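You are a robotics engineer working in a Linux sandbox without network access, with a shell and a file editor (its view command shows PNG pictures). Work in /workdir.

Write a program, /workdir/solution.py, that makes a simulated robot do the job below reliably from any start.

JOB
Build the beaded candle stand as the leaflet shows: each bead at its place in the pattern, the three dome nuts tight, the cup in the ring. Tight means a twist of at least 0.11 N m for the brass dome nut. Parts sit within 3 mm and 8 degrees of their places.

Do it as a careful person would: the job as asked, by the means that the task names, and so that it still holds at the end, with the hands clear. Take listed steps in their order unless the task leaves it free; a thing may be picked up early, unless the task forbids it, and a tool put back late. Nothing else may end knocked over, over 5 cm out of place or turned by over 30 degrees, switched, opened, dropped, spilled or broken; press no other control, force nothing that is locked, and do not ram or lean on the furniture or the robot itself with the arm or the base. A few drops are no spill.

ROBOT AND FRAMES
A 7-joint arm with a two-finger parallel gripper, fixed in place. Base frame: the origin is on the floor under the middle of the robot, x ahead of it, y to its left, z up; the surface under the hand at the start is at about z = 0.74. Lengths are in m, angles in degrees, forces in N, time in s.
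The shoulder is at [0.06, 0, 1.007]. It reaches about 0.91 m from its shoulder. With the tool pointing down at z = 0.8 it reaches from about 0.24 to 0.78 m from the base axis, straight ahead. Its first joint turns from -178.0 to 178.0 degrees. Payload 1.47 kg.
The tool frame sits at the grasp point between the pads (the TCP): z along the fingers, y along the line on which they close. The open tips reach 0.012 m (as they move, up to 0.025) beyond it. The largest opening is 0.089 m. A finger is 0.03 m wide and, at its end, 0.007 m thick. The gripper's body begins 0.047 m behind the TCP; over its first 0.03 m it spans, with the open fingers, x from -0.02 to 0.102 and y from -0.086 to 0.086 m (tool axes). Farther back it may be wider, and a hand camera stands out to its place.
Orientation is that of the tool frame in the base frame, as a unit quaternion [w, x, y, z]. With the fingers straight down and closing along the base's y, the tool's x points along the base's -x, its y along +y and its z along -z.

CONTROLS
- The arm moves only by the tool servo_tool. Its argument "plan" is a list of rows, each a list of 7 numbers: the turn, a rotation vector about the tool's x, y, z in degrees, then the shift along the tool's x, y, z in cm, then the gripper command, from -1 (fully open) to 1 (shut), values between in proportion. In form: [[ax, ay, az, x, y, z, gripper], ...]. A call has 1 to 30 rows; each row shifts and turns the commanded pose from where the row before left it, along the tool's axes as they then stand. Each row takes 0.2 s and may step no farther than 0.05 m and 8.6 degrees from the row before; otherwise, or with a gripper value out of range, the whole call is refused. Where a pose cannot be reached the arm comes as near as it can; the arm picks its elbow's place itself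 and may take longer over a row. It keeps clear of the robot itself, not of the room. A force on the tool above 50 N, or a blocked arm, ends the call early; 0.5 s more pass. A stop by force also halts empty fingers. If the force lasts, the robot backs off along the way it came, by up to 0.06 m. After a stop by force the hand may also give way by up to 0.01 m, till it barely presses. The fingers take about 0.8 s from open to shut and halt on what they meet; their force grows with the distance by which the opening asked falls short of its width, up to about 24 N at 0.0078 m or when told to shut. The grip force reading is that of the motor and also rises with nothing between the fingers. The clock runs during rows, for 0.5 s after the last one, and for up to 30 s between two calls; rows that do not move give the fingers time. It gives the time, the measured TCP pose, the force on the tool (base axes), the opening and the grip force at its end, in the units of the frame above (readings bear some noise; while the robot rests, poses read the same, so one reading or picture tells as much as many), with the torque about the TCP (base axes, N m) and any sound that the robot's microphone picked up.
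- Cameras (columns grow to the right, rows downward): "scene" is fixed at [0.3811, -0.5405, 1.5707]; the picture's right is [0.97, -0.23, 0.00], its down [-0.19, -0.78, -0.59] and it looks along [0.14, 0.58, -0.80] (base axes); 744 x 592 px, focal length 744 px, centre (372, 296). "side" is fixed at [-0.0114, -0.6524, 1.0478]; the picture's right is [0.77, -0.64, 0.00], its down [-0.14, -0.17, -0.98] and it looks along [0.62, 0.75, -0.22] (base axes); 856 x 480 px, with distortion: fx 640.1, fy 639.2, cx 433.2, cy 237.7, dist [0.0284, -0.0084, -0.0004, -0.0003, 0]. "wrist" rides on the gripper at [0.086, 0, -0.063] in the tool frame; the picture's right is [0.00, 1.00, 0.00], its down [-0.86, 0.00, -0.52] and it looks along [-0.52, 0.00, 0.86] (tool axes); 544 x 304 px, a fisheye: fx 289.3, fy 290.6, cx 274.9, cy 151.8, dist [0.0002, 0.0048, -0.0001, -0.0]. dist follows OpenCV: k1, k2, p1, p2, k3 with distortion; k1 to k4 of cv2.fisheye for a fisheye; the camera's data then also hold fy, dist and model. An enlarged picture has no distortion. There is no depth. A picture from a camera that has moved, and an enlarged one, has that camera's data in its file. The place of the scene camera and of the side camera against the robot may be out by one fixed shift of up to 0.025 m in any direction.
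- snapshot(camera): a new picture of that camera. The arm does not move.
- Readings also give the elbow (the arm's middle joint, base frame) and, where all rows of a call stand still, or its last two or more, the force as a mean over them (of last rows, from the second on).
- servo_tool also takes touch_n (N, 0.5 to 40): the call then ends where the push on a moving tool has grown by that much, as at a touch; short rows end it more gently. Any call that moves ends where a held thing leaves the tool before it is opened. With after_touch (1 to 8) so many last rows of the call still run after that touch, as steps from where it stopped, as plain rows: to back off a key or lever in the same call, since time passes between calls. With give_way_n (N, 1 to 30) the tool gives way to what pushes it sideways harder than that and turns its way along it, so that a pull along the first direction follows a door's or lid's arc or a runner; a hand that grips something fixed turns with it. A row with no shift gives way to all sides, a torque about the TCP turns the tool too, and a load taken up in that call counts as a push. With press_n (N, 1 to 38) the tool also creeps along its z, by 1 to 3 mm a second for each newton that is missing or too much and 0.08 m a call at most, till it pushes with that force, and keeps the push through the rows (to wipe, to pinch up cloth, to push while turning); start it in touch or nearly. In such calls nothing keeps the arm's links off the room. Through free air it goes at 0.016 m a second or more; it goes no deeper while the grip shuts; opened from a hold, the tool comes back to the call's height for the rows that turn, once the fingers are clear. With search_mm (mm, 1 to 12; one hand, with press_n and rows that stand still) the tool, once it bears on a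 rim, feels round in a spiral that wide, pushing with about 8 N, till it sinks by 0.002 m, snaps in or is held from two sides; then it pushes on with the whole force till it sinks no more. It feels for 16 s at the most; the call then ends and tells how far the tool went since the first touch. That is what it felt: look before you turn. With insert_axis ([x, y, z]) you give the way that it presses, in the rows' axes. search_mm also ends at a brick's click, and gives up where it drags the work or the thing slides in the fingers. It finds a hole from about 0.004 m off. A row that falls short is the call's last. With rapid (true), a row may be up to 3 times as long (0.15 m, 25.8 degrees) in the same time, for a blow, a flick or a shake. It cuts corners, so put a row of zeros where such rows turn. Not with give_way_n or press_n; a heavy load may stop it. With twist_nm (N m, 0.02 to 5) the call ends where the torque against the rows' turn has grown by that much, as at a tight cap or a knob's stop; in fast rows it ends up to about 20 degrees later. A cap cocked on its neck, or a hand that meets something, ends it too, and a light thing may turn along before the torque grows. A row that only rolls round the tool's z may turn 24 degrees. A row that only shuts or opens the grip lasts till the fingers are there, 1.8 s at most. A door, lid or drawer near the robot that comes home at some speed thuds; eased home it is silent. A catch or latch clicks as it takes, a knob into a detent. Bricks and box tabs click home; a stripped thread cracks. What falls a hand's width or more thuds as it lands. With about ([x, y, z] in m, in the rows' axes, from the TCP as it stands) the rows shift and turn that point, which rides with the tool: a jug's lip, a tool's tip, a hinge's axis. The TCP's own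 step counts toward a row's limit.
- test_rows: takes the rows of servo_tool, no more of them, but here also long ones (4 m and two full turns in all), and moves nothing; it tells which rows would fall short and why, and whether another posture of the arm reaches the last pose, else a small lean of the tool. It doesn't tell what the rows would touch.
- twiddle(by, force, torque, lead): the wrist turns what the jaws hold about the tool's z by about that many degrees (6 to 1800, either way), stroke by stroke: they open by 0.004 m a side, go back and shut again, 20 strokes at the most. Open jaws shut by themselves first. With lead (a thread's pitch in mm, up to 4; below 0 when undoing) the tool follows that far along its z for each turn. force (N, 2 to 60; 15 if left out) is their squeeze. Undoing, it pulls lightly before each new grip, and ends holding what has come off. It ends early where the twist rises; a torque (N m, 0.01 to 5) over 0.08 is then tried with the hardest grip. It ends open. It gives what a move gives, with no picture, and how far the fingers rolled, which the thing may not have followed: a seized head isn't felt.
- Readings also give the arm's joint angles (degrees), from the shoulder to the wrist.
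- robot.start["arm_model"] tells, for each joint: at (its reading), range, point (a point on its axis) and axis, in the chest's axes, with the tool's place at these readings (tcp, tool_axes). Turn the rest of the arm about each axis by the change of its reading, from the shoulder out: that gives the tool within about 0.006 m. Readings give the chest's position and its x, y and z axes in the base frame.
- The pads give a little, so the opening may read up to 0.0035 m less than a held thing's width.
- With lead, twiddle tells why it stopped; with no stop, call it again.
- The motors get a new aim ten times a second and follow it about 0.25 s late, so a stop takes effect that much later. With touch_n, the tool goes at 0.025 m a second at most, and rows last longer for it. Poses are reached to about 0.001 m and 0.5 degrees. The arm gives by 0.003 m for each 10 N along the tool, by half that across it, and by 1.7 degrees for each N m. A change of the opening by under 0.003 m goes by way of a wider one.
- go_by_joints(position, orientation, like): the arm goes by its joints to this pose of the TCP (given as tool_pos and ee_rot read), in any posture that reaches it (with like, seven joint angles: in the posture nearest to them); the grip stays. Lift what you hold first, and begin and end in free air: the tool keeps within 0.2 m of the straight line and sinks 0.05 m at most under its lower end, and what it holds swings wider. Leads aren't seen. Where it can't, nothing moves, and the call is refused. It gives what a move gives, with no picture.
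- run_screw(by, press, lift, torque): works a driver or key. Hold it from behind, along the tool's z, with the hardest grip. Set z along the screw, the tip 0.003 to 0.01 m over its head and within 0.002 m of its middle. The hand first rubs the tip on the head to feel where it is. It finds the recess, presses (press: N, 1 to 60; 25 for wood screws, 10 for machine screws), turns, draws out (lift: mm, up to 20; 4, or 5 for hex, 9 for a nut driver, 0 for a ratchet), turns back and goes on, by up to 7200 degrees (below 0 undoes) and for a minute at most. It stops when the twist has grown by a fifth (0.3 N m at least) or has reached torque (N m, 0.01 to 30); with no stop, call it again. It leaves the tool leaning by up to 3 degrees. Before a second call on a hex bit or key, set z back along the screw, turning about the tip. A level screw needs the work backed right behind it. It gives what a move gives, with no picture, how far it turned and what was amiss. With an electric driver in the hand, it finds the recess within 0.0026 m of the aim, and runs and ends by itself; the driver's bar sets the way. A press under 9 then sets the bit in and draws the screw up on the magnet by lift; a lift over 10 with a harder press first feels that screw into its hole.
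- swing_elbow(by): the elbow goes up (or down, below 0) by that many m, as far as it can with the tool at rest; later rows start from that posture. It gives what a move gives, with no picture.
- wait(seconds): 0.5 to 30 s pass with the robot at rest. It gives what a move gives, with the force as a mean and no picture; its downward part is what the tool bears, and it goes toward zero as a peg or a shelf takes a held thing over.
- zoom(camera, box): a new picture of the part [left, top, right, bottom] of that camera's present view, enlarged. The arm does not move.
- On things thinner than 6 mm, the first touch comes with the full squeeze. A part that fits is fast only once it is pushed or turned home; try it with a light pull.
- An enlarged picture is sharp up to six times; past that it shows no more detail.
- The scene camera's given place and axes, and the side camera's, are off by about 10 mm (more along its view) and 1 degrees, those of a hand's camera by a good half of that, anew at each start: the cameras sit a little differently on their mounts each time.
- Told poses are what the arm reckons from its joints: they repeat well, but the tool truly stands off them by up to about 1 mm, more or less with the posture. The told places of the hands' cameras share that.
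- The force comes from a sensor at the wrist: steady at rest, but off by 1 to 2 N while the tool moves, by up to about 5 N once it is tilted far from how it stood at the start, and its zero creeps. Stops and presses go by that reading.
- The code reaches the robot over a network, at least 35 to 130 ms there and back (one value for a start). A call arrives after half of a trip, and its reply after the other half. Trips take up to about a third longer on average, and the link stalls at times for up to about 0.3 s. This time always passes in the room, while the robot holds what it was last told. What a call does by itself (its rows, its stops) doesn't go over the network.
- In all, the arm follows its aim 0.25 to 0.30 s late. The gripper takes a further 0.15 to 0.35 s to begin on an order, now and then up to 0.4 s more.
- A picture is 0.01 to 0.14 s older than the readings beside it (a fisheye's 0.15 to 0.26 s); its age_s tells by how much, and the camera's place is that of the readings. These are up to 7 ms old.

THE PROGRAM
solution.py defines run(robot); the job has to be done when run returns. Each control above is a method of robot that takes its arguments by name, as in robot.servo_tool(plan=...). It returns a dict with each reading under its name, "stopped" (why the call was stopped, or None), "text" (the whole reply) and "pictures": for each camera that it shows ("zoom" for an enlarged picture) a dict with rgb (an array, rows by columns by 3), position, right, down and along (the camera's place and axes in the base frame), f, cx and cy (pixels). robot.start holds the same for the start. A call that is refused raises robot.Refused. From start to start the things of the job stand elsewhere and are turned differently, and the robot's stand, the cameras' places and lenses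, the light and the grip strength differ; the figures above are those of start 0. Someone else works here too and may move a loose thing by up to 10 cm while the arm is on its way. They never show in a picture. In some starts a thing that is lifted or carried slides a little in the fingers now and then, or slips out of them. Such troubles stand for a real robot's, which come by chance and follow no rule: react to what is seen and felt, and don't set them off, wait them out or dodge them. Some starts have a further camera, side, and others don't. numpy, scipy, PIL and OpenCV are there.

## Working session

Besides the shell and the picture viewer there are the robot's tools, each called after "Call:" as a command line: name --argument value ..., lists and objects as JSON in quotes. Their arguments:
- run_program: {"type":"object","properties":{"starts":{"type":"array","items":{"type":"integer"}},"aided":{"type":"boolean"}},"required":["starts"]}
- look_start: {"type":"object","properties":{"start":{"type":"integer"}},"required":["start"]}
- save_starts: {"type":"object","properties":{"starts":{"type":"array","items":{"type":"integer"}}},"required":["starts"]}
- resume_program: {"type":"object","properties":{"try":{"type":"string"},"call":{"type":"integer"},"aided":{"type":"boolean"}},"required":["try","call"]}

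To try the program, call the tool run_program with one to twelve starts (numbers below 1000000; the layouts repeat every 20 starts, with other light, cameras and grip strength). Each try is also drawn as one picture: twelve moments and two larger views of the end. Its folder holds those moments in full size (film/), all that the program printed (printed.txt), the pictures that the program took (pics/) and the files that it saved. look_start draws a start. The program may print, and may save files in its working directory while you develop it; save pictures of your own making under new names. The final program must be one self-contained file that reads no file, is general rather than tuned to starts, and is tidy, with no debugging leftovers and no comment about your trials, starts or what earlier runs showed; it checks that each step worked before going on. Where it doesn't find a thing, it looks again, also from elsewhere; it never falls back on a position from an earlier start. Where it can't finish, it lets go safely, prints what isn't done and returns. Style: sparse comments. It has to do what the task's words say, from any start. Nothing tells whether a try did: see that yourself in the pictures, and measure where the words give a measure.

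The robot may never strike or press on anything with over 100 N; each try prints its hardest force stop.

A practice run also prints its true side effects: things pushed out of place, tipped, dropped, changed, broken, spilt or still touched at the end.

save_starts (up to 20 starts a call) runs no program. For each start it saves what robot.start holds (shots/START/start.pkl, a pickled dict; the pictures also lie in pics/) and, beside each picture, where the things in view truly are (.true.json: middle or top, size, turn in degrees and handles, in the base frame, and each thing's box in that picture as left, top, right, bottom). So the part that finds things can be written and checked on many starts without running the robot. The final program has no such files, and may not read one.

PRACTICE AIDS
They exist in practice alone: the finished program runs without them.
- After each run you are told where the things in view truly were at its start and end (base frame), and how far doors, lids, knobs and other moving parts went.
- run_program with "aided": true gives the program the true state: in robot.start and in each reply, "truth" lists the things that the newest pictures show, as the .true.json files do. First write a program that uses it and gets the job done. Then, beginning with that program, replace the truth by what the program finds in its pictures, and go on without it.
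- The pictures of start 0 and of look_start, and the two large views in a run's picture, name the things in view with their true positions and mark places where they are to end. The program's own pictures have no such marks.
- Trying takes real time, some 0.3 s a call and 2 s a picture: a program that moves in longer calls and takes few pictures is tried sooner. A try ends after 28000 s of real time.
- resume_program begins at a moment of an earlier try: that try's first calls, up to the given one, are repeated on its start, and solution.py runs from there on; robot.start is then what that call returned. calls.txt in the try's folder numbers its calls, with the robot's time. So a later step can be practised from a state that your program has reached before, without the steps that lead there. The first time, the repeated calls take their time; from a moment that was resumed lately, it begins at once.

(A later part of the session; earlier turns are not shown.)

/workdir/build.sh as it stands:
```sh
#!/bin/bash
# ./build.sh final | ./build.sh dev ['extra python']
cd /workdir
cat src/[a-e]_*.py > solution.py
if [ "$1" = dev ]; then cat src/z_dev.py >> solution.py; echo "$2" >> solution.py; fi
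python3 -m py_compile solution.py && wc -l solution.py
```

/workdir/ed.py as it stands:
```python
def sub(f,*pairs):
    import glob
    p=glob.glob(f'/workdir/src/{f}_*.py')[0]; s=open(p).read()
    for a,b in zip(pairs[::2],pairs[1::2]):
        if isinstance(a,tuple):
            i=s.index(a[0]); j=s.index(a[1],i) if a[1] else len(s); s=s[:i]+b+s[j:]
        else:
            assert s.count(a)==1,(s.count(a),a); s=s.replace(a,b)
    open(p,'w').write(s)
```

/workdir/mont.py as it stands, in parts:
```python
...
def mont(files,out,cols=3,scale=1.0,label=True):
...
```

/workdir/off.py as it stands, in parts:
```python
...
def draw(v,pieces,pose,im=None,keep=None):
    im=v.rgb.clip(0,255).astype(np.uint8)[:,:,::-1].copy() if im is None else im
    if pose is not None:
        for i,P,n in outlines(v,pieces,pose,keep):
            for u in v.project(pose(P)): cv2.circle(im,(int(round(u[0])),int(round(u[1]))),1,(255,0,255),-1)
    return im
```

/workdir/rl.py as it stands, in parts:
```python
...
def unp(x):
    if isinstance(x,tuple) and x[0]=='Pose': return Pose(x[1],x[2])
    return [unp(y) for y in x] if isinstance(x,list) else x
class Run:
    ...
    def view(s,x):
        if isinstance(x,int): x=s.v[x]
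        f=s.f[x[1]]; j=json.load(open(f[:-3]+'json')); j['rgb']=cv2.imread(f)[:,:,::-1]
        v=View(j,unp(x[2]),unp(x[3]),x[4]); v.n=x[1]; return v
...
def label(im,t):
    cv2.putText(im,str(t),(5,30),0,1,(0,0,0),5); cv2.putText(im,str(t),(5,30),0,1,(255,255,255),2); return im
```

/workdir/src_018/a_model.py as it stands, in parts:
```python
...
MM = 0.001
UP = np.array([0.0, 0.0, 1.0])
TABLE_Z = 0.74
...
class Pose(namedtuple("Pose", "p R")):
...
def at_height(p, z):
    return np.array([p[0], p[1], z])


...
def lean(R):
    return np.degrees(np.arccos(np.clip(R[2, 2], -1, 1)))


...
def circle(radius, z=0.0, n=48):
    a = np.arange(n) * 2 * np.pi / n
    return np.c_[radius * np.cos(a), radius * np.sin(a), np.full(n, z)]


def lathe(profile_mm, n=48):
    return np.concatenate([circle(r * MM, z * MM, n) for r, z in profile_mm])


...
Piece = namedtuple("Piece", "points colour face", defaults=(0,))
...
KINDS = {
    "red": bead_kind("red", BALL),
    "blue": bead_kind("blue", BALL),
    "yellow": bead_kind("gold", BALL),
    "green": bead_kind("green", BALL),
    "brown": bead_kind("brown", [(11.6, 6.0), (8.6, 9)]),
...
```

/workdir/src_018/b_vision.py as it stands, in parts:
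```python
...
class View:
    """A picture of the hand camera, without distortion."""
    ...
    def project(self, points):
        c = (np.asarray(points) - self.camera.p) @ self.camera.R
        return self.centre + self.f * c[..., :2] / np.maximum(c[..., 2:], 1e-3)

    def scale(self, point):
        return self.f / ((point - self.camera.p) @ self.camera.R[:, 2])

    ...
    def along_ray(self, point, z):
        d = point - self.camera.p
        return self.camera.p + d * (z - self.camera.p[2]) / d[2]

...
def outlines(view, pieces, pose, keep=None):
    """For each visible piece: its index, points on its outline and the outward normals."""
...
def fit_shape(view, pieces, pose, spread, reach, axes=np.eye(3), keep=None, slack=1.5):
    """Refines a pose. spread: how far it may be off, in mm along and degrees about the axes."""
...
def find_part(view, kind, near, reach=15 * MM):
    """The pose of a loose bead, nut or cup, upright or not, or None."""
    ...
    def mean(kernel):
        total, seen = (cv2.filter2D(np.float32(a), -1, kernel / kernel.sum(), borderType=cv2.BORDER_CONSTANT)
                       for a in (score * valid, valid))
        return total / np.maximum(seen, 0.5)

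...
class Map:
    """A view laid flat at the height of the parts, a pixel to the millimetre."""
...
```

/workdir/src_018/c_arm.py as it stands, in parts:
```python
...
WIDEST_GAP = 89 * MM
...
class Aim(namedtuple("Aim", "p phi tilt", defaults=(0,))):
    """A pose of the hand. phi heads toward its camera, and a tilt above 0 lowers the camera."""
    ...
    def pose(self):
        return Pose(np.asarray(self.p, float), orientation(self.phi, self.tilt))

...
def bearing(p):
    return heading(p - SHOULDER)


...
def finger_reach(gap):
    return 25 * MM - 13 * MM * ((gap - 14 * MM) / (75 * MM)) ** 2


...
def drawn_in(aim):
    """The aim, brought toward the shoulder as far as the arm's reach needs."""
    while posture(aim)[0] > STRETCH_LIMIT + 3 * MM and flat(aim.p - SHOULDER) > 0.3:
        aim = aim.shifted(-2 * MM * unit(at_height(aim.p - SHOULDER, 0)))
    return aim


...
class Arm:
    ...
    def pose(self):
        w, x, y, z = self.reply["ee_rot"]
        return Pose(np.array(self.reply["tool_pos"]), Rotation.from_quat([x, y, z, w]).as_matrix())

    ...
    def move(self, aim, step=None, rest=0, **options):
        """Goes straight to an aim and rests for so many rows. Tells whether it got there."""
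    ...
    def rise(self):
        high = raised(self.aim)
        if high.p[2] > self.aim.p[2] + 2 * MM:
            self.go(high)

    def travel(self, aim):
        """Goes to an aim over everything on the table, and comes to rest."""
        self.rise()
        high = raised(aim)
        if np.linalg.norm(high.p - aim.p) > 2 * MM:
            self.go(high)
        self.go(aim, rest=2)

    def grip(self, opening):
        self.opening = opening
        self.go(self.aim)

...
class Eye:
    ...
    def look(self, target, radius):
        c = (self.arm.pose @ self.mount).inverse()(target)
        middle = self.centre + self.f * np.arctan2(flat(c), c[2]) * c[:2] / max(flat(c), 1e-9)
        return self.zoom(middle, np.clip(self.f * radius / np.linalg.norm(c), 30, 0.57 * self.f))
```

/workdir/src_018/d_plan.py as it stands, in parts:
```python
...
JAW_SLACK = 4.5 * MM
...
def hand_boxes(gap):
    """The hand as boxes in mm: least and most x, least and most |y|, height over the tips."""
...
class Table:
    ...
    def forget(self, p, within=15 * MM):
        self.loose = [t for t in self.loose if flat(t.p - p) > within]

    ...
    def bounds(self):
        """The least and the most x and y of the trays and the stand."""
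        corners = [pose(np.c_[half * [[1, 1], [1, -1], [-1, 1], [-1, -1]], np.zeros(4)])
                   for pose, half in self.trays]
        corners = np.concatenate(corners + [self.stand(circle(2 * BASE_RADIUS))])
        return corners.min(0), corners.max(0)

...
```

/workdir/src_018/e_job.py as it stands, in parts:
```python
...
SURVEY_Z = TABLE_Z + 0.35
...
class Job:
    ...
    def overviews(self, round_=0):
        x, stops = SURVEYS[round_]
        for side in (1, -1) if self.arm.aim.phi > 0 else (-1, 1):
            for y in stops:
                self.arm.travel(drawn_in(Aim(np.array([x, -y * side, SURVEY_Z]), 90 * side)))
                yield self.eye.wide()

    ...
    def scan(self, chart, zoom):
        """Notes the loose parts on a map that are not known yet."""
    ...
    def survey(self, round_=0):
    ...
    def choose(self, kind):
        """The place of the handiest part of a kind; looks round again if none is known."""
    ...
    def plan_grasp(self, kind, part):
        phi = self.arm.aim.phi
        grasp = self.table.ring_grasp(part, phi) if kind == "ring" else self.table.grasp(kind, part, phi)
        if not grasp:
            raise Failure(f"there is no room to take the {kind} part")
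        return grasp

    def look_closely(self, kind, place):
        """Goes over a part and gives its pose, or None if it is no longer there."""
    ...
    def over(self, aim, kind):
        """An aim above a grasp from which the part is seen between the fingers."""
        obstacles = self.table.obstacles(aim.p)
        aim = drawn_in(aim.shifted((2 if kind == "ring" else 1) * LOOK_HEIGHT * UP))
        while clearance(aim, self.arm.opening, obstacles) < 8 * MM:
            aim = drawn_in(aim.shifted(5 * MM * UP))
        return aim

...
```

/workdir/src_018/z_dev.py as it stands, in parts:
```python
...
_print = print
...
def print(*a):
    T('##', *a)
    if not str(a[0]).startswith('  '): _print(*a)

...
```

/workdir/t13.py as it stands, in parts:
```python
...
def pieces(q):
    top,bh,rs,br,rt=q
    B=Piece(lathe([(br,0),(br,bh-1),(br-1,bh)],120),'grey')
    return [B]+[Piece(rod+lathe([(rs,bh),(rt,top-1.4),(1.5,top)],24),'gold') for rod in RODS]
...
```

View /workdir/runs/018_start33/film.png

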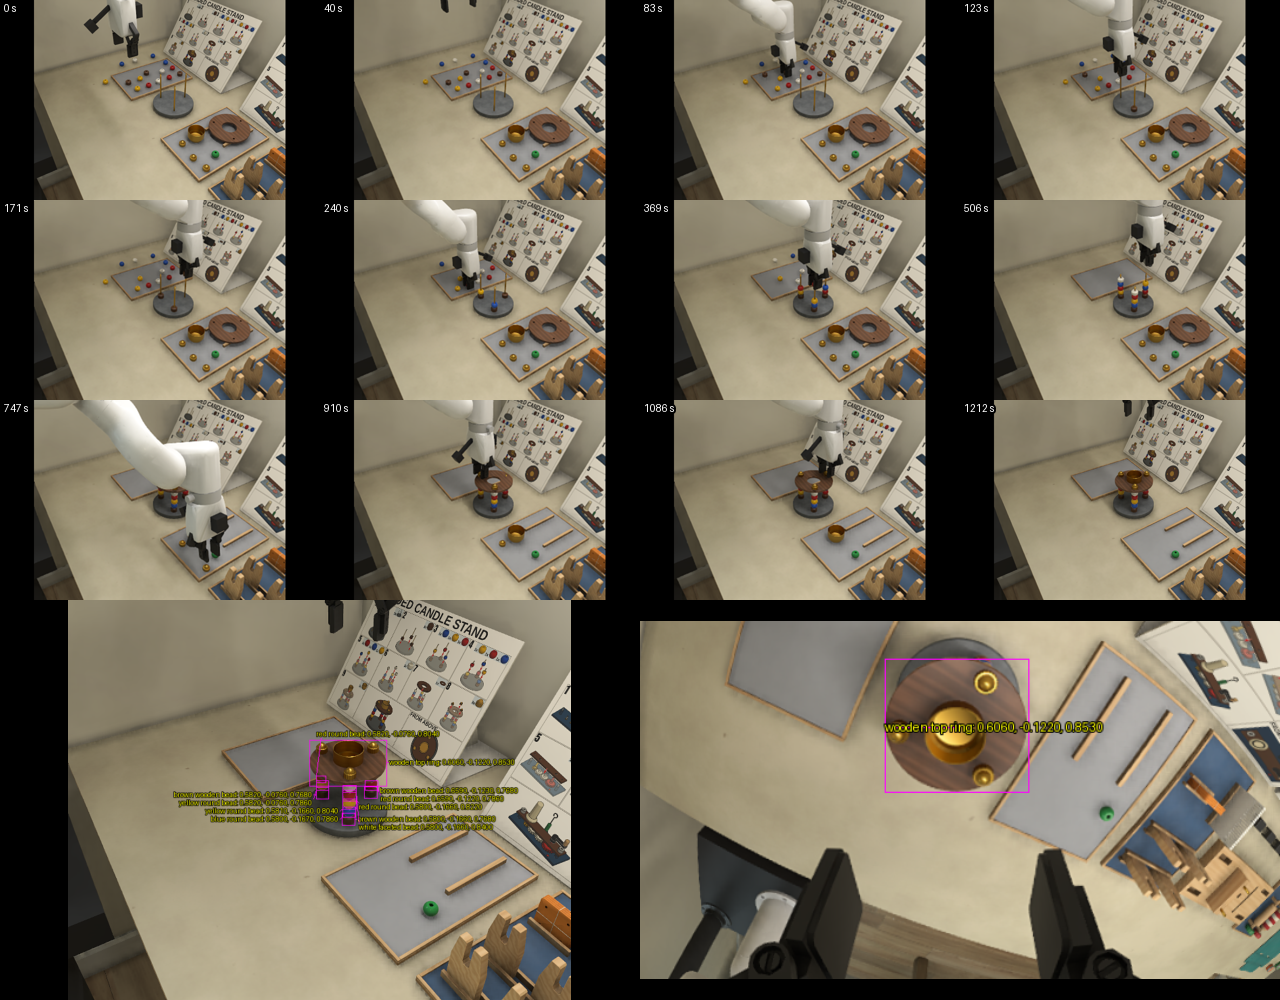

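```bash
cd /workdir && cat > t47.py <<'E'
from rl import *
ims=[]
for s in (33,26,40,32):
    r=Run(f'018_start{s}')
    ck=pickle.load(open(r.d+'/ck.pkl','rb'))[2]; st=unp(ck['table']['stand'])
    for n in sorted(r.v):
        h=unp(r.v[n][2])
        if abs(h.p[1]-.235)<.01 and h.p[2]>1.05:
            v=r.view(n)
            if v.f<450: break
    class M2(Map):
        GRID=np.array([0.18,-0.0,TABLE_Z])+np.moveaxis(np.mgrid[:900,:800,:1][...,0],0,-1)*MM
    m=M2(v); im=(m.rgb*m.valid[...,None]).clip(0,255).astype(np.uint8)[:,:,::-1].copy()
    j=int((st.p[1]+.53)*1000); im[::10,j]=(255,0,255)
    ims.append(label(im[::-1,::-1].copy(),f'{s} {st.p[:2].round(3)}'))
mont.mont(ims,'tmp/m.png',2,0.7)
E
python3 t47.py; python3 - <<'E'
import pickle,json
for s in range(20):
    d=pickle.load(open(f'/workdir/shots/{s}/start.pkl','rb'))
    ring=[t['centre'] for t in json.load(open(f'/workdir/shots/{s}/pics/000_scene.true.json'))['things'] if 'ring' in t['name']]
    print(s,d['tool_pos'],ring,[round(x,3) for x in d['pictures']['scene']['position']])
E
```

```text
0 [0.4097, 0.3381, 1.0341] [[0.742, -0.22, 0.762]] [np.float64(0.381), np.float64(-0.54), np.float64(1.571)]
1 [0.3838, -0.259, 1.0588] [[0.692, -0.22, 0.762]] [np.float64(0.825), np.float64(-0.614), np.float64(1.383)]
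2 [0.4186, -0.2607, 1.0177] [[0.692, -0.17, 0.762]] [np.float64(0.861), np.float64(-0.577), np.float64(1.345)]
3 [0.3216, 0.3404, 1.0552] [[0.692, -0.22, 0.762]] [np.float64(0.13), np.float64(-0.576), np.float64(1.33)]
4 [0.3935, -0.213, 1.0774] [[0.692, -0.32, 0.762]] [np.float64(-0.057), np.float64(-0.678), np.float64(1.356)]
5 [0.254, 0.2662, 1.0544] [[0.692, -0.27, 0.762]] [np.float64(0.293), np.float64(-0.693), np.float64(1.439)]
6 [0.457, 0.0748, 1.0786] [[0.692, -0.12, 0.762]] [np.float64(0.306), np.float64(-0.576), np.float64(1.375)]
7 [0.4517, 0.2848, 0.9919] [[0.692, -0.32, 0.762]] [np.float64(0.19), np.float64(-0.49), np.float64(1.579)]
8 [0.3378, 0.4103, 0.9912] [[0.692, -0.17, 0.762]] [np.float64(0.021), np.float64(-0.409), np.float64(1.555)]
9 [0.375, 0.1625, 1.0163] [[0.737, -0.24, 0.762]] [np.float64(0.403), np.float64(-0.686), np.float64(1.434)]
10 [0.4511, -0.1012, 1.0018] [[0.692, -0.22, 0.762]] [np.float64(0.85), np.float64(-0.674), np.float64(1.825)]
11 [0.4088, 0.2165, 1.0491] [[0.692, -0.27, 0.762]] [np.float64(0.327), np.float64(-0.646), np.float64(1.49)]
12 [0.431, 0.2582, 1.0028] [[0.692, -0.27, 0.762]] [np.float64(0.356), np.float64(-0.632), np.float64(1.554)]
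13 [0.4375, 0.0066, 0.9965] [[0.683, -0.333, 0.762]] [np.float64(0.232), np.float64(-0.726), np.float64(1.406)]
14 [0.3931, 0.3588, 1.035] [[0.685, -0.281, 0.762]] [np.float64(0.143), np.float64(-0.389), np.float64(1.624)]
15 [0.464, -0.0051, 1.0292] [[0.693, -0.229, 0.762]] [np.float64(0.209), np.float64(-0.619), np.float64(1.428)]
16 [0.4445, -0.0295, 1.0313] [[0.742, -0.22, 0.762]] [np.float64(0.272), np.float64(-0.661), np.float64(1.412)]
17 [0.2895, 0.2879, 1.0099] [[0.692, -0.22, 0.762]] [np.float64(0.362), np.float64(-0.65), np.float64(1.369)]
18 [0.3692, 0.1381, 0.998] [[0.692, -0.22, 0.762]] [np.float64(0.201), np.float64(-0.501), np.float64(1.521)]
19 [0.4438, -0.1394, 1.0589] [[0.692, -0.22, 0.762]] [np.float64(0.376), np.float64(-0.6), np.float64(1.434)]
```

View /workdir/tmp/m.png

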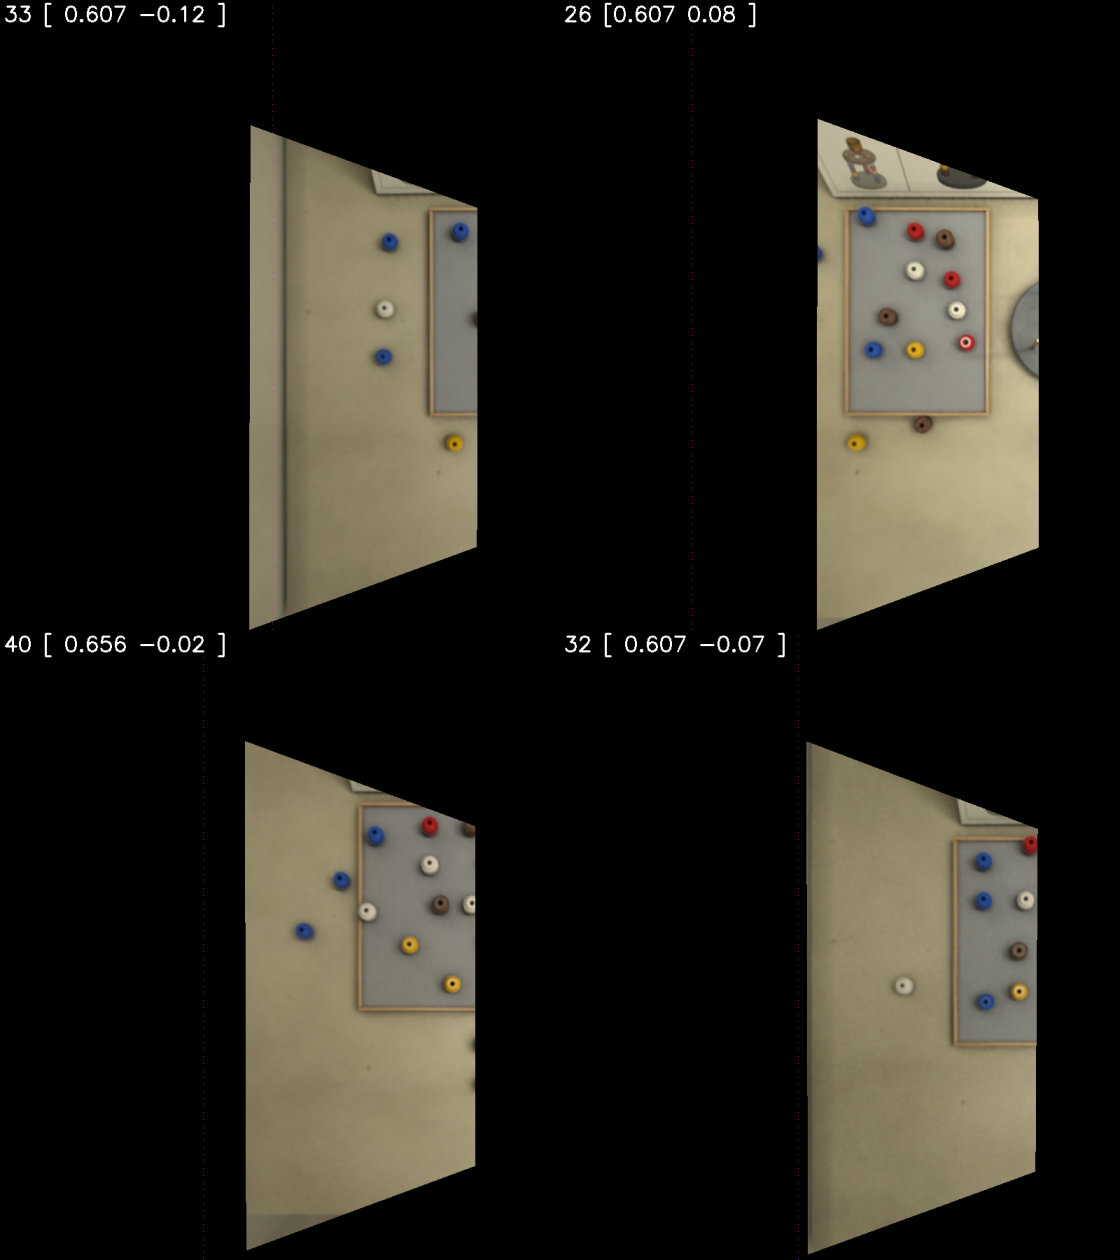

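```bash
cd /workdir && cat > st.py <<'E'
import sys,re,glob,collections
for d in sorted(glob.glob(f'/workdir/runs/{sys.argv[1]}*')):
    t=open(d+'/trace.txt').read()
    m=re.search(r'^loose (\[.*\]) \(',t,re.M)
    L=eval(m.group(1)) if m else []
    c=collections.Counter(k for k,_ in L)
    want=dict(red=3,blue=3,yellow=3,brown=3,white=3,nut=3,cup=1,ring=1,green=1)
    diff={k:c[k]-n for k,n in want.items() if c[k]!=n}
    parts=re.split(r'^== step ',t,flags=re.M)[1:]
    out=[]
    for p in parts:
        i=int(p.split()[0]); n=len(re.findall(r'^\d+ (servo|twid|go_)',p,re.M)); k=len(re.findall(r"'touch_n': 6",p))
        sv=len(re.findall(r', 1\.0[89]\d*\] phi',p))
        if 2<=i<98 and (n>24 or k>1 or (k and i>17)): out.append(f'{i}:{n}c/{k}p/{sv}s')
    print(d.split('/')[-1],diff,' '.join(out))
E
python3 st.py 018; grep -n "nut" runs/018_start33/trace.txt | grep -v "fitted\|^.*loose" | cut -c1-170 | head -20
```

```text
018_start22 {'white': 1} 11:30c/1p/0s 21:18c/1p/0s
018_start26 {'blue': -1} 4:25c/1p/4s 10:28c/1p/0s 11:31c/2p/0s 12:40c/1p/10s 13:38c/2p/0s 16:28c/1p/0s 19:32c/0p/0s 21:18c/1p/0s
018_start28 {} 11:28c/1p/0s 12:28c/1p/0s 18:47c/0p/0s 19:20c/1p/0s 21:18c/1p/0s
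018_start30 {} 5:29c/0p/0s 12:28c/1p/0s 16:27c/0p/0s 18:32c/0p/0s 21:24c/3p/0s
018_start32 {} 9:38c/2p/0s 11:30c/1p/0s 21:34c/1p/4s
018_start33 {'white': 1, 'nut': -1} 19:30c/0p/0s 20:33c/0p/10s
018_start34 {} 4:27c/0p/0s 10:27c/0p/0s 15:36c/1p/0s 20:58c/0p/0s 21:18c/1p/0s
018_start35 {'nut': -1} 11:33c/1p/4s 12:27c/0p/0s 19:20c/1p/0s 20:27c/0p/10s
018_start36 {} 4:28c/1p/0s 10:28c/1p/0s 11:27c/0p/0s 12:28c/1p/0s 21:18c/1p/0s
018_start37 {'white': 1, 'nut': -1} 5:51c/0p/8s 7:36c/2p/0s 10:27c/0p/0s 11:27c/0p/0s 12:26c/0p/10s 18:42c/7p/0s 19:49c/0p/4s 20:27c/0p/10s 21:18c/1p/0s
018_start39 {'white': 2} 4:30c/1p/0s 11:28c/1p/0s 12:28c/1p/0s 19:20c/1p/0s 20:30c/0p/0s 21:21c/2p/0s
018_start40 {'white': 1} 4:28c/1p/0s 5:35c/0p/0s 11:27c/0p/0s 18:45c/0p/0s 19:33c/1p/0s 21:16c/1p/0s
26:   find_part (pic30, nut, [0.5777 0.085  0.757 ]) -> None [0.85]
38:   find_part (pic40, nut, [ 0.5145 -0.3643  0.757 ]) -> [ 0.5124 -0.3747  0.7407] lean 0.0 to 60 yaw 1.0 [0.8]
39:   find_part (pic40, nut, [ 0.5195 -0.3021  0.757 ]) -> [ 0.5129 -0.3262  0.7002] lean 156.0 to -111 yaw 53.3 [0.86]
41:   find_part (pic41, nut, [ 0.5234 -0.4137  0.757 ]) -> [ 0.5227 -0.4151  0.757 ] lean 0.0 to 59 yaw -7.0 [0.71]
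112:   find_part (pic107, nut, [0.5777 0.085  0.757 ]) -> None [0.84]
122:   find_part (pic115, nut, [ 0.5145 -0.3643  0.757 ]) -> [ 0.5123 -0.3746  0.7405] lean 0.0 to 48 yaw 3.7 [0.81]
123:   find_part (pic115, nut, [ 0.5195 -0.3021  0.757 ]) -> [ 0.5133 -0.3279  0.6958] lean 156.6 to -95 yaw 90.0 [0.85]
125:   find_part (pic116, nut, [ 0.5234 -0.4137  0.757 ]) -> [ 0.5226 -0.4164  0.7552] lean 0.1 to 31 yaw 1.7 [0.7]
426:== step 18 dome nut on the front right rod call 391
431:   find_part (pic396, nut, [ 0.5141 -0.3658  0.757 ]) -> [ 0.5147 -0.366   0.7575] lean 0.0 to 16 yaw 4.0 [0.72]
440:   find_held (pic404, nut, [0.0005 0.     0.0171] lean 179.8 to 57 yaw -174.2) -> [ 0.0003 -0.0002  0.0169] lean 179.8 to 56 yaw -174.2 [0.77]
449:== step 19 dome nut on the front left rod call 412
454:   find_part (pic417, nut, [ 0.5228 -0.4152  0.757 ]) -> [ 0.5221 -0.4164  0.7559] lean 0.1 to 142 yaw 17.4 [0.64]
468:   find_part (pic431, nut, [ 0.4005 -0.2411  0.749 ]) -> [ 0.4008 -0.2402  0.7492] lean 0.0 to -24 yaw 10.1 [0.7]
477:   find_held (pic439, nut, [-0.0002  0.      0.0172] lean 179.9 to -162 yaw 70.0) -> [-0.0005 -0.0003  0.0168] lean 179.9 to -162 yaw 70.0 [0.81]
486:== step 20 dome nut on the back rod call 447
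497:   find_part (pic461, nut, [ 0.5195 -0.3031  0.757 ]) -> [ 0.5133 -0.3275  0.698 ] lean 156.8 to -96 yaw 86.8 [0.85]
504:   find_part (pic469, nut, [ 0.5192 -0.3018  0.757 ]) -> [ 0.5221 -0.3154  0.7396] lean 0.0 to 101 yaw -3.0 [0.74]
515:## dome nut on the back rod: the arm did not get there (stopped in row 8: the force on the tool passed its limit at 50 N (the readings are from after the stop); the c
530:   find_part (pic496, nut, [ 0.5194 -0.3042  0.757 ]) -> [ 0.5174 -0.3035  0.7571] lean 0.0 to 126 yaw -17.7 [0.64]
```

```bash
cd /workdir && cat > t48.py <<'E'
from rl import *
ims=[]
def crop(v,kind,p,o,t):
    im=draw(v,KINDS[kind].pieces[:1],o); u=v.project(p if o is None else o.p); h=int(0.025*v.scale(p))
    M=np.array([[1,0,h-u[0]],[0,1,h-u[1]]])*110/h
    im=cv2.warpAffine(im,M,(220,220)); cv2.putText(im,t,(3,14),0,.5,(0,0,0),1); return im
for s in (22,26,28,30,32,33,34,35,36,37,39,40):
    r=Run(f'018_start{s}')
    for l in r.L:
        if l[0]=='find_part' and l[1][1]=='nut' and l[2] is not None and lean(l[2][2])>12:
            v=r.view(l[1][0]); o=unp(l[2]); ims.append(crop(v,'nut',l[1][2],o,f'{s} {v.n} {lean(o.R):.0f} {o.p[2]:.3f}'))
    ck=pickle.load(open(r.d+'/ck.pkl','rb'))[2]; st=unp(ck['table']['stand'])
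    for l in r.L:
        if l[0]=='find_part' and l[1][1]=='white' and l[2] is not None and l[1][0][1]<ck['call'] and l[2][1][1]<st.p[1]+.09 and abs(l[2][1][2]-.753)<.035:
            v=r.view(l[1][0]); o=unp(l[2]); ims.append(crop(v,'white',l[1][2],o,f'{s} {v.n} {lean(o.R):.0f} {o.p[2]:.3f}'))
print(len(ims)); mont.mont(ims[:36],'tmp/m.png',6,1)
E
python3 t48.py
```

```text
14
```

View /workdir/tmp/m.png

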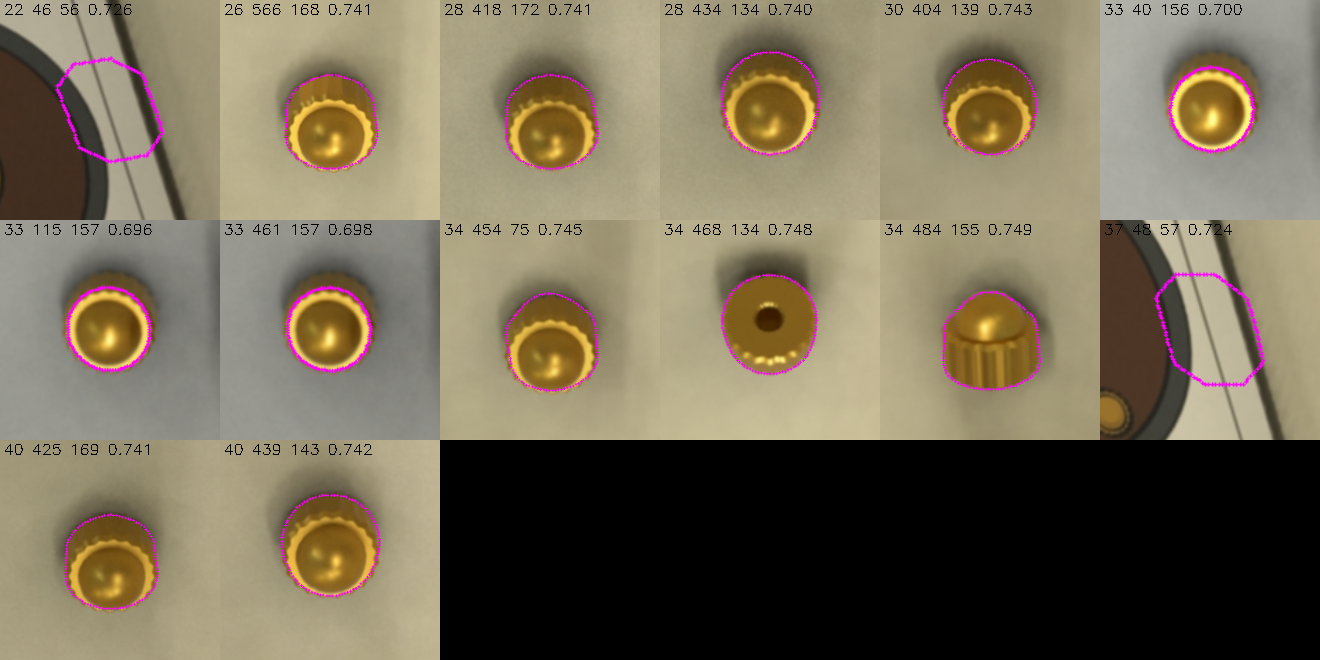

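```bash
cd /workdir && cat > t49.py <<'E'
from rl import *
D=[]
for d in sorted(glob.glob('runs/01[48]_start*')):
    r=Run(d.split('/')[1])
    for l in r.L:
        if l[0]=='find_part' and l[1][1]=='nut':
            v=r.view(l[1][0]); p=l[1][2]; u=v.project(p); h=int(.036*v.scale(p))
            x0,y0=np.maximum(u.astype(int)-h,0); x1,y1=u.astype(int)+h
            v.rgb=v.rgb[y0:y1,x0:x1].copy(); v.raw=None; v.centre=v.centre-[x0,y0]; v.size=np.array(v.rgb.shape[1::-1])
            if v.rgb.size: D.append((d[-11:].replace('_start','/'),{k:(tuple(x) if isinstance(x,Pose) else x) for k,x in vars(v).items()},p,l[2]))
pickle.dump(D,open('tmp/nuts.pkl','wb')); print(len(D),sum(d[3] is not None for d in D))
E
python3 t49.py; cat > nuts.py <<'E'
from rl import *
def load(f='tmp/nuts.pkl'):
    out=[]
    for n,d,p,o in pickle.load(open(f,'rb')):
        v=View.__new__(View); v.__dict__.update(d); v.hand=Pose(*v.hand); v.camera=Pose(*v.camera); out.append((n,v,p,unp(o)))
    return out
def crop(v,pieces,p,o,t,S=200):
    u=v.project(p if o is None else o.p); h=0.017*v.scale(p)
    M=np.array([[1,0,h-u[0]],[0,1,h-u[1]]])*S/2/h
    im=cv2.warpAffine(draw(v,[],None),M,(S,S))
    if o is not None:
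        for i,P,n in outlines(v,pieces,o):
            for q in v.project(o(P))[::2]: q=M@np.r_[q,1]; cv2.circle(im,(int(round(q[0])),int(round(q[1]))),1,(255,0,255),-1)
    cv2.putText(im,t,(3,14),0,.45,(0,0,0),1); return im
E
cat > t50.py <<'E'
from nuts import *
from multiprocessing import Pool
D=[d for d in load() if d[3] is not None and d[1].camera.p[2]<.95 and not (d[0]=='018/34' and d[1].n in (468,484))]
print(len(D)); D=D[::2]
def ev(q):
    R,zc,rd,zd,top,col=q
    dome=[(rd*np.cos(a),zd+(top-zd)*np.sin(a)) for a in np.linspace(0,1.5,8)]
    P=[Piece(lathe([(R-.5,-9),(R,-8.5),(R,zc)]+dome),'gold'),Piece(lathe(dome),col,1)]
    F=[fit_shape(v,P,Pose(v.along_ray(o.p,p[2]),np.eye(3)),(3,3,.01,.01,.01,1),1.5*MM,slack=1.5) for n,v,p,o in D]
    s=np.mean([f.support for f in F],0)
    return s.sum().round(3),q,s.round(2),np.min([f.support for f in F],0).round(2),np.mean([(f.pose.p-d[1].along_ray(d[3].p,d[2][2]))@d[1].hand.R/MM for f,d in zip(F,D)],0).round(2)
Q=[(R,zc,rd,zd,9,col) for R in (10.1,10.3,10.5) for zc in (-1,0,1) for rd in (7.4,7.7,8) for zd in (0.5,1.5) for col in ('hole',)]
with Pool(2) as p: O=p.map(ev,Q)
for o in sorted(O,key=lambda o:-o[0])[:10]: print(o)
E
time python3 t50.py
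```

```text
210 201
72
(1.213, (10.5, 0, 7.7, 1.5, 9, 'hole'), array([0.75, 0.46]), array([0.1, 0. ]), array([-0.34, -0.03,  0.  ]))
(1.206, (10.3, 1, 7.7, 1.5, 9, 'hole'), array([0.74, 0.46]), array([0.24, 0.02]), array([-0.23, -0.02,  0.  ]))
(1.191, (10.5, 0, 7.4, 0.5, 9, 'hole'), array([0.77, 0.42]), array([0.12, 0.02]), array([-0.51, -0.03,  0.  ]))
(1.182, (10.5, -1, 7.7, 1.5, 9, 'hole'), array([0.72, 0.46]), array([0.09, 0.  ]), array([-0.44, -0.03,  0.  ]))
(1.181, (10.5, 1, 7.7, 1.5, 9, 'hole'), array([0.72, 0.46]), array([0.13, 0.02]), array([-0.18, -0.03,  0.  ]))
(1.178, (10.3, 0, 7.7, 1.5, 9, 'hole'), array([0.71, 0.47]), array([0.13, 0.  ]), array([-0.31, -0.03,  0.  ]))
(1.178, (10.3, 1, 7.4, 1.5, 9, 'hole'), array([0.75, 0.43]), array([0.37, 0.02]), array([-0.2 , -0.03,  0.  ]))
(1.174, (10.5, 0, 7.7, 0.5, 9, 'hole'), array([0.76, 0.41]), array([0.09, 0.02]), array([-0.48, -0.03,  0.  ]))
(1.173, (10.5, -1, 7.4, 0.5, 9, 'hole'), array([0.74, 0.43]), array([0.12, 0.01]), array([-0.64, -0.04,  0.  ]))
(1.171, (10.5, 0, 7.4, 1.5, 9, 'hole'), array([0.75, 0.42]), array([0.09, 0.01]), array([-0.27, -0.04,  0.  ]))
real	0m5.045s
user	0m9.335s
sys	0m0.123s
```

```bash
cd /workdir && cat > t51.py <<'E'
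from nuts import *
D=[d for d in load() if d[3] is not None and d[1].camera.p[2]<.95][::3]
R,zc,rd,zd,top=10.4,1,7.7,1.3,9
dome=[(rd*np.cos(a),zd+(top-zd)*np.sin(a)) for a in np.linspace(0,1.5,8)]
P=[Piece(lathe([(R-.5,-9),(R,-8.5),(R,zc)]+dome),'gold'),Piece(lathe(dome),'hole',1)]
ims=[]
for n,v,p,o in D:
    f=fit_shape(v,P,Pose(v.along_ray(o.p,p[2]),np.eye(3)),(3,3,.01,.01,.01,1),1.5*MM,slack=1.5)
    ims.append(crop(v,P,p,f.pose,f'{n} {v.n} {f.support.round(2)}',260))
mont.mont(ims[:20],'tmp/m.png',5,1)
E
python3 t51.py
```

```text
(no output)
```

View /workdir/tmp/m.png

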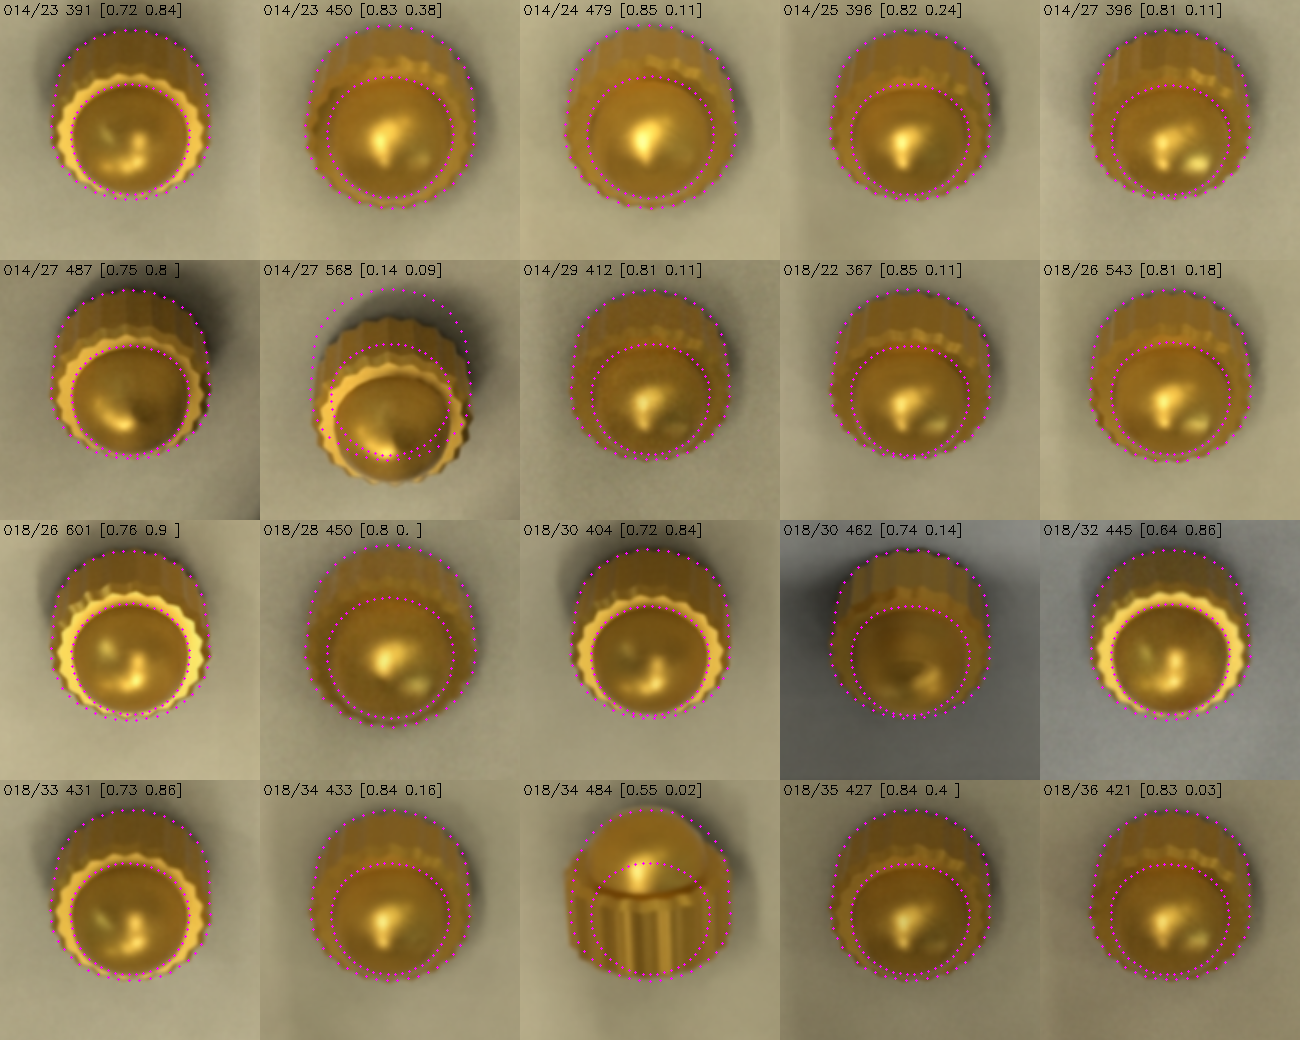

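```bash
cd /workdir
python3 - <<'E'
from ed import sub
sub('e',('SURVEYS = ','HOME = '),'''# Rounds of looks, counted from the middle of the work: how far ahead, and how far to either side.
SURVEYS = ((-0.06, (0, 0.235)), (-0.17, (-0.1, 0.12, 0.33)), (0.01, (-0.05, 0.15, 0.34)))
''',
'''        x, stops = SURVEYS[round_]
''','''        ahead, stops = SURVEYS[round_]
''',
'''            for y in stops:
                self.arm.travel(drawn_in(Aim(np.array([x, -y * side, SURVEY_Z]), 90 * side)))
''','''            for aside in stops:
                self.arm.travel(drawn_in(Aim(self.lookout + [ahead, -aside * side, 0], 90 * side)))
''',
'''        self.retrying = False

''','''        self.retrying = False
        self.lookout = np.array([0.61, 0.0, SURVEY_Z])

''',
'''        self.eye.mount, self.table.stand = mount, stand
''','''        self.eye.mount, self.table.stand = mount, stand
        self.lookout = at_height(stand.p, SURVEY_Z)
''')
sub('d','''        [-62, 60, -1, 54, 100, 240],''','''        [-62, 60, -1, 54, 100, 350],''',
'UPRIGHT = 12\n','UPRIGHT = 12\nSIDE_ROOM = 0.2\n',
('        """A cost for reaching toward','    def cheapest'),'''        """A cost for reaching toward the leaflet behind the trays, or what stands beside them."""
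        corners = hand_boxes(gap)[:, [[0, 3, 4], [1, 3, 4], [0, 3, 5], [1, 3, 5]]]
        corners = np.hstack([corners * [1, 1, -1], corners * [1, -1, -1]]) + finger_reach(gap) * UP
        x, y, h = np.moveaxis(aim.pose(corners) - TABLE_Z * UP, 2, 0)
        low, high = self.bounds()
        aside = np.maximum(low[1] - y, y - high[1])
        if aside[:-1].max() > SIDE_ROOM:
            return np.inf
        behind = (x - high[0] - 12 * MM - 0.55 * h).max()
        beside = (aside - 40 * MM - 0.2 * h).max()
        return (4 * max(behind, 0) + 0.15 * max(beside, 0)) / MM

''')
E
cat > tmp/x6.py <<'E'
RESUME=("018_start36",18)
STOP=18
def AFTER(s):
    a=s.arm
    for kind,xy,z,phi in (('nut',(.48,.2),.82,180-30),('nut',(.47,.05),.80,150),('nut',(.66,.2),.84,120),('cup',(.47,-.16),.83,-120)):
        s.table.loose=[t for t in s.table.loose]
        place=s.choose(kind); s.look_closely(kind,place); place=s.choose(kind)
        part=Pose(place,np.eye(3)); aim,w=s.plan_grasp(kind,part); a.opening=w+2*JAW_SLACK
        a.travel(s.over(aim,kind)); a.move(aim,touch_n=4); a.grip(0); s.table.forget(place)
        a.travel(Aim(np.r_[xy,z],np.sign(phi)*90,-50)); a.grip(WIDEST_GAP); s.robot.wait(seconds=8)
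        a.rise()
    s.survey(0)
    for v in s.overviews(1): s.scan(Map(v),True)
    _print(s.table.loose)
    for kind,p in s.table.loose:
        if kind in ('nut','cup'):
            for phi in range(-135,136,45):
                aim=Aim(p+18*MM*UP,phi+round(bearing(p)))
                a.opening=.062; a.travel(s.over(aim,kind)); v=s.eye.look(p,KINDS[kind].radius+.04); o=find_part(v,kind,p,1.1*KINDS[kind].radius)
            _print(kind,v.n,[t for t in s.robot.truth if kind in t['name']])
E
./build.sh dev "$(cat tmp/x6.py)"; grep "== step 1[78]" runs/018_start36/trace.txt
```

```text
1588 solution.py
== step 17 ring call 376
== step 18 dome nut on the front right rod call 395
```

Call:
resume_program --try "018_start36" --call 395 --aided true

```text
start 36: the program ran to its end; ended at 717 s after 53 calls; force stops 0; side effects: none; picture: runs/019_start36/film.png
truly, at the start (base frame, m): brown wooden bead middle [0.79, 0.128, 0.757], turned -90.0 degrees; brown wooden bead middle [0.492, 0.169, 0.749], turned -127.0 degrees; brown wooden bead middle [0.682, 0.185, 0.757], turned -90.0 degrees; red round bead middle [0.628, 0.128, 0.757], turned -90.0 degrees; yellow round bead middle [0.419, 0.183, 0.749], turned 118.0 degrees; blue round bead middle [0.579, 0.247, 0.757], turned -179.0 degrees; blue round bead middle [0.736, 0.242, 0.757], turned -90.0 degrees; red round bead middle [0.78, 0.188, 0.757], turned 178.0 degrees; yellow round bead middle [0.475, 0.07, 0.749], turned -113.0 degrees; yellow round bead middle [0.622, 0.193, 0.757], turned -104.0 degrees; blue round bead middle [0.778, 0.316, 0.749], turned 14.0 degrees; red round bead middle [0.736, 0.128, 0.757], turned -90.0 degrees; white faceted bead middle [0.682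, 0.128, 0.757], turned -90.0 degrees; white faceted bead middle [0.736, 0.185, 0.757], turned -90.0 degrees; white faceted bead middle [0.682, 0.242, 0.757], turned -90.0 degrees; wooden top ring middle [0.742, -0.22, 0.762], turned -90.0 degrees
truly, at the end (base frame, m): brown wooden bead middle [0.709, -0.019, 0.768], turned 107.0 degrees; brown wooden bead middle [0.631, -0.065, 0.768], turned 144.0 degrees; brown wooden bead middle [0.631, 0.025, 0.768], turned -35.0 degrees; red round bead middle [0.709, -0.02, 0.786], turned -160.0 degrees; yellow round bead middle [0.63, 0.025, 0.786], turned -178.0 degrees; blue round bead middle [0.631, -0.064, 0.786], turned -90.0 degrees; blue round bead middle [0.709, -0.019, 0.804], turned 2.0 degrees; red round bead middle [0.632, -0.065, 0.822], turned 178.0 degrees; yellow round bead middle [0.631, -0.065, 0.804], turned -114.0 degrees; yellow round bead middle [0.709, -0.02, 0.822], turned -173.0 degrees; blue round bead middle [0.631, 0.025, 0.822], turned 94.0 degrees; red round bead middle [0.631, 0.025, 0.804], turned 36.0 degrees; white faceted bead middle [0.632, -0.066, 0.84], turned -160.0 degrees; white faceted bead middle [0.71, -0.02, 0.84], turned -144.0 degrees; white faceted bead middle [0.631, 0.026, 0.84], turned 60.0 degrees; wooden top ring middle [0.658, -0.02, 0.853], turned -90.0 degrees
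The stand is built.
Traceback (most recent call last):
  File "solution.py", line 1564, in run
    if AFTER: AFTER(s)
              ~~~~~^^^
  File "solution.py", line 1578, in AFTER
    a.travel(Aim(np.r_[xy,z],np.sign(phi)*90,-50)); a.grip(WIDEST_GAP); s.robot.wait(seconds=8)
    ~~~~~~~~^^^^^^^^^^^^^^^^^^^^^^^^^^^^^^^^^^^^^^
  File "solution.py", line 765, in travel
    self.rise()
    ~~~~~~~~~^^
  File "solution.py", line 761, in rise
    self.go(high)
    ~~~~~~~^^^^^^
  File "solution.py", line 753, in go
    raise Failure(f"the arm did not get there ({self.reply['stopped'] or 'out of reach'})")
<run_path>.Failure: the arm did not get there (stopped in row 6: the held thing left the tool; the commanded pose is now the measured one)
```

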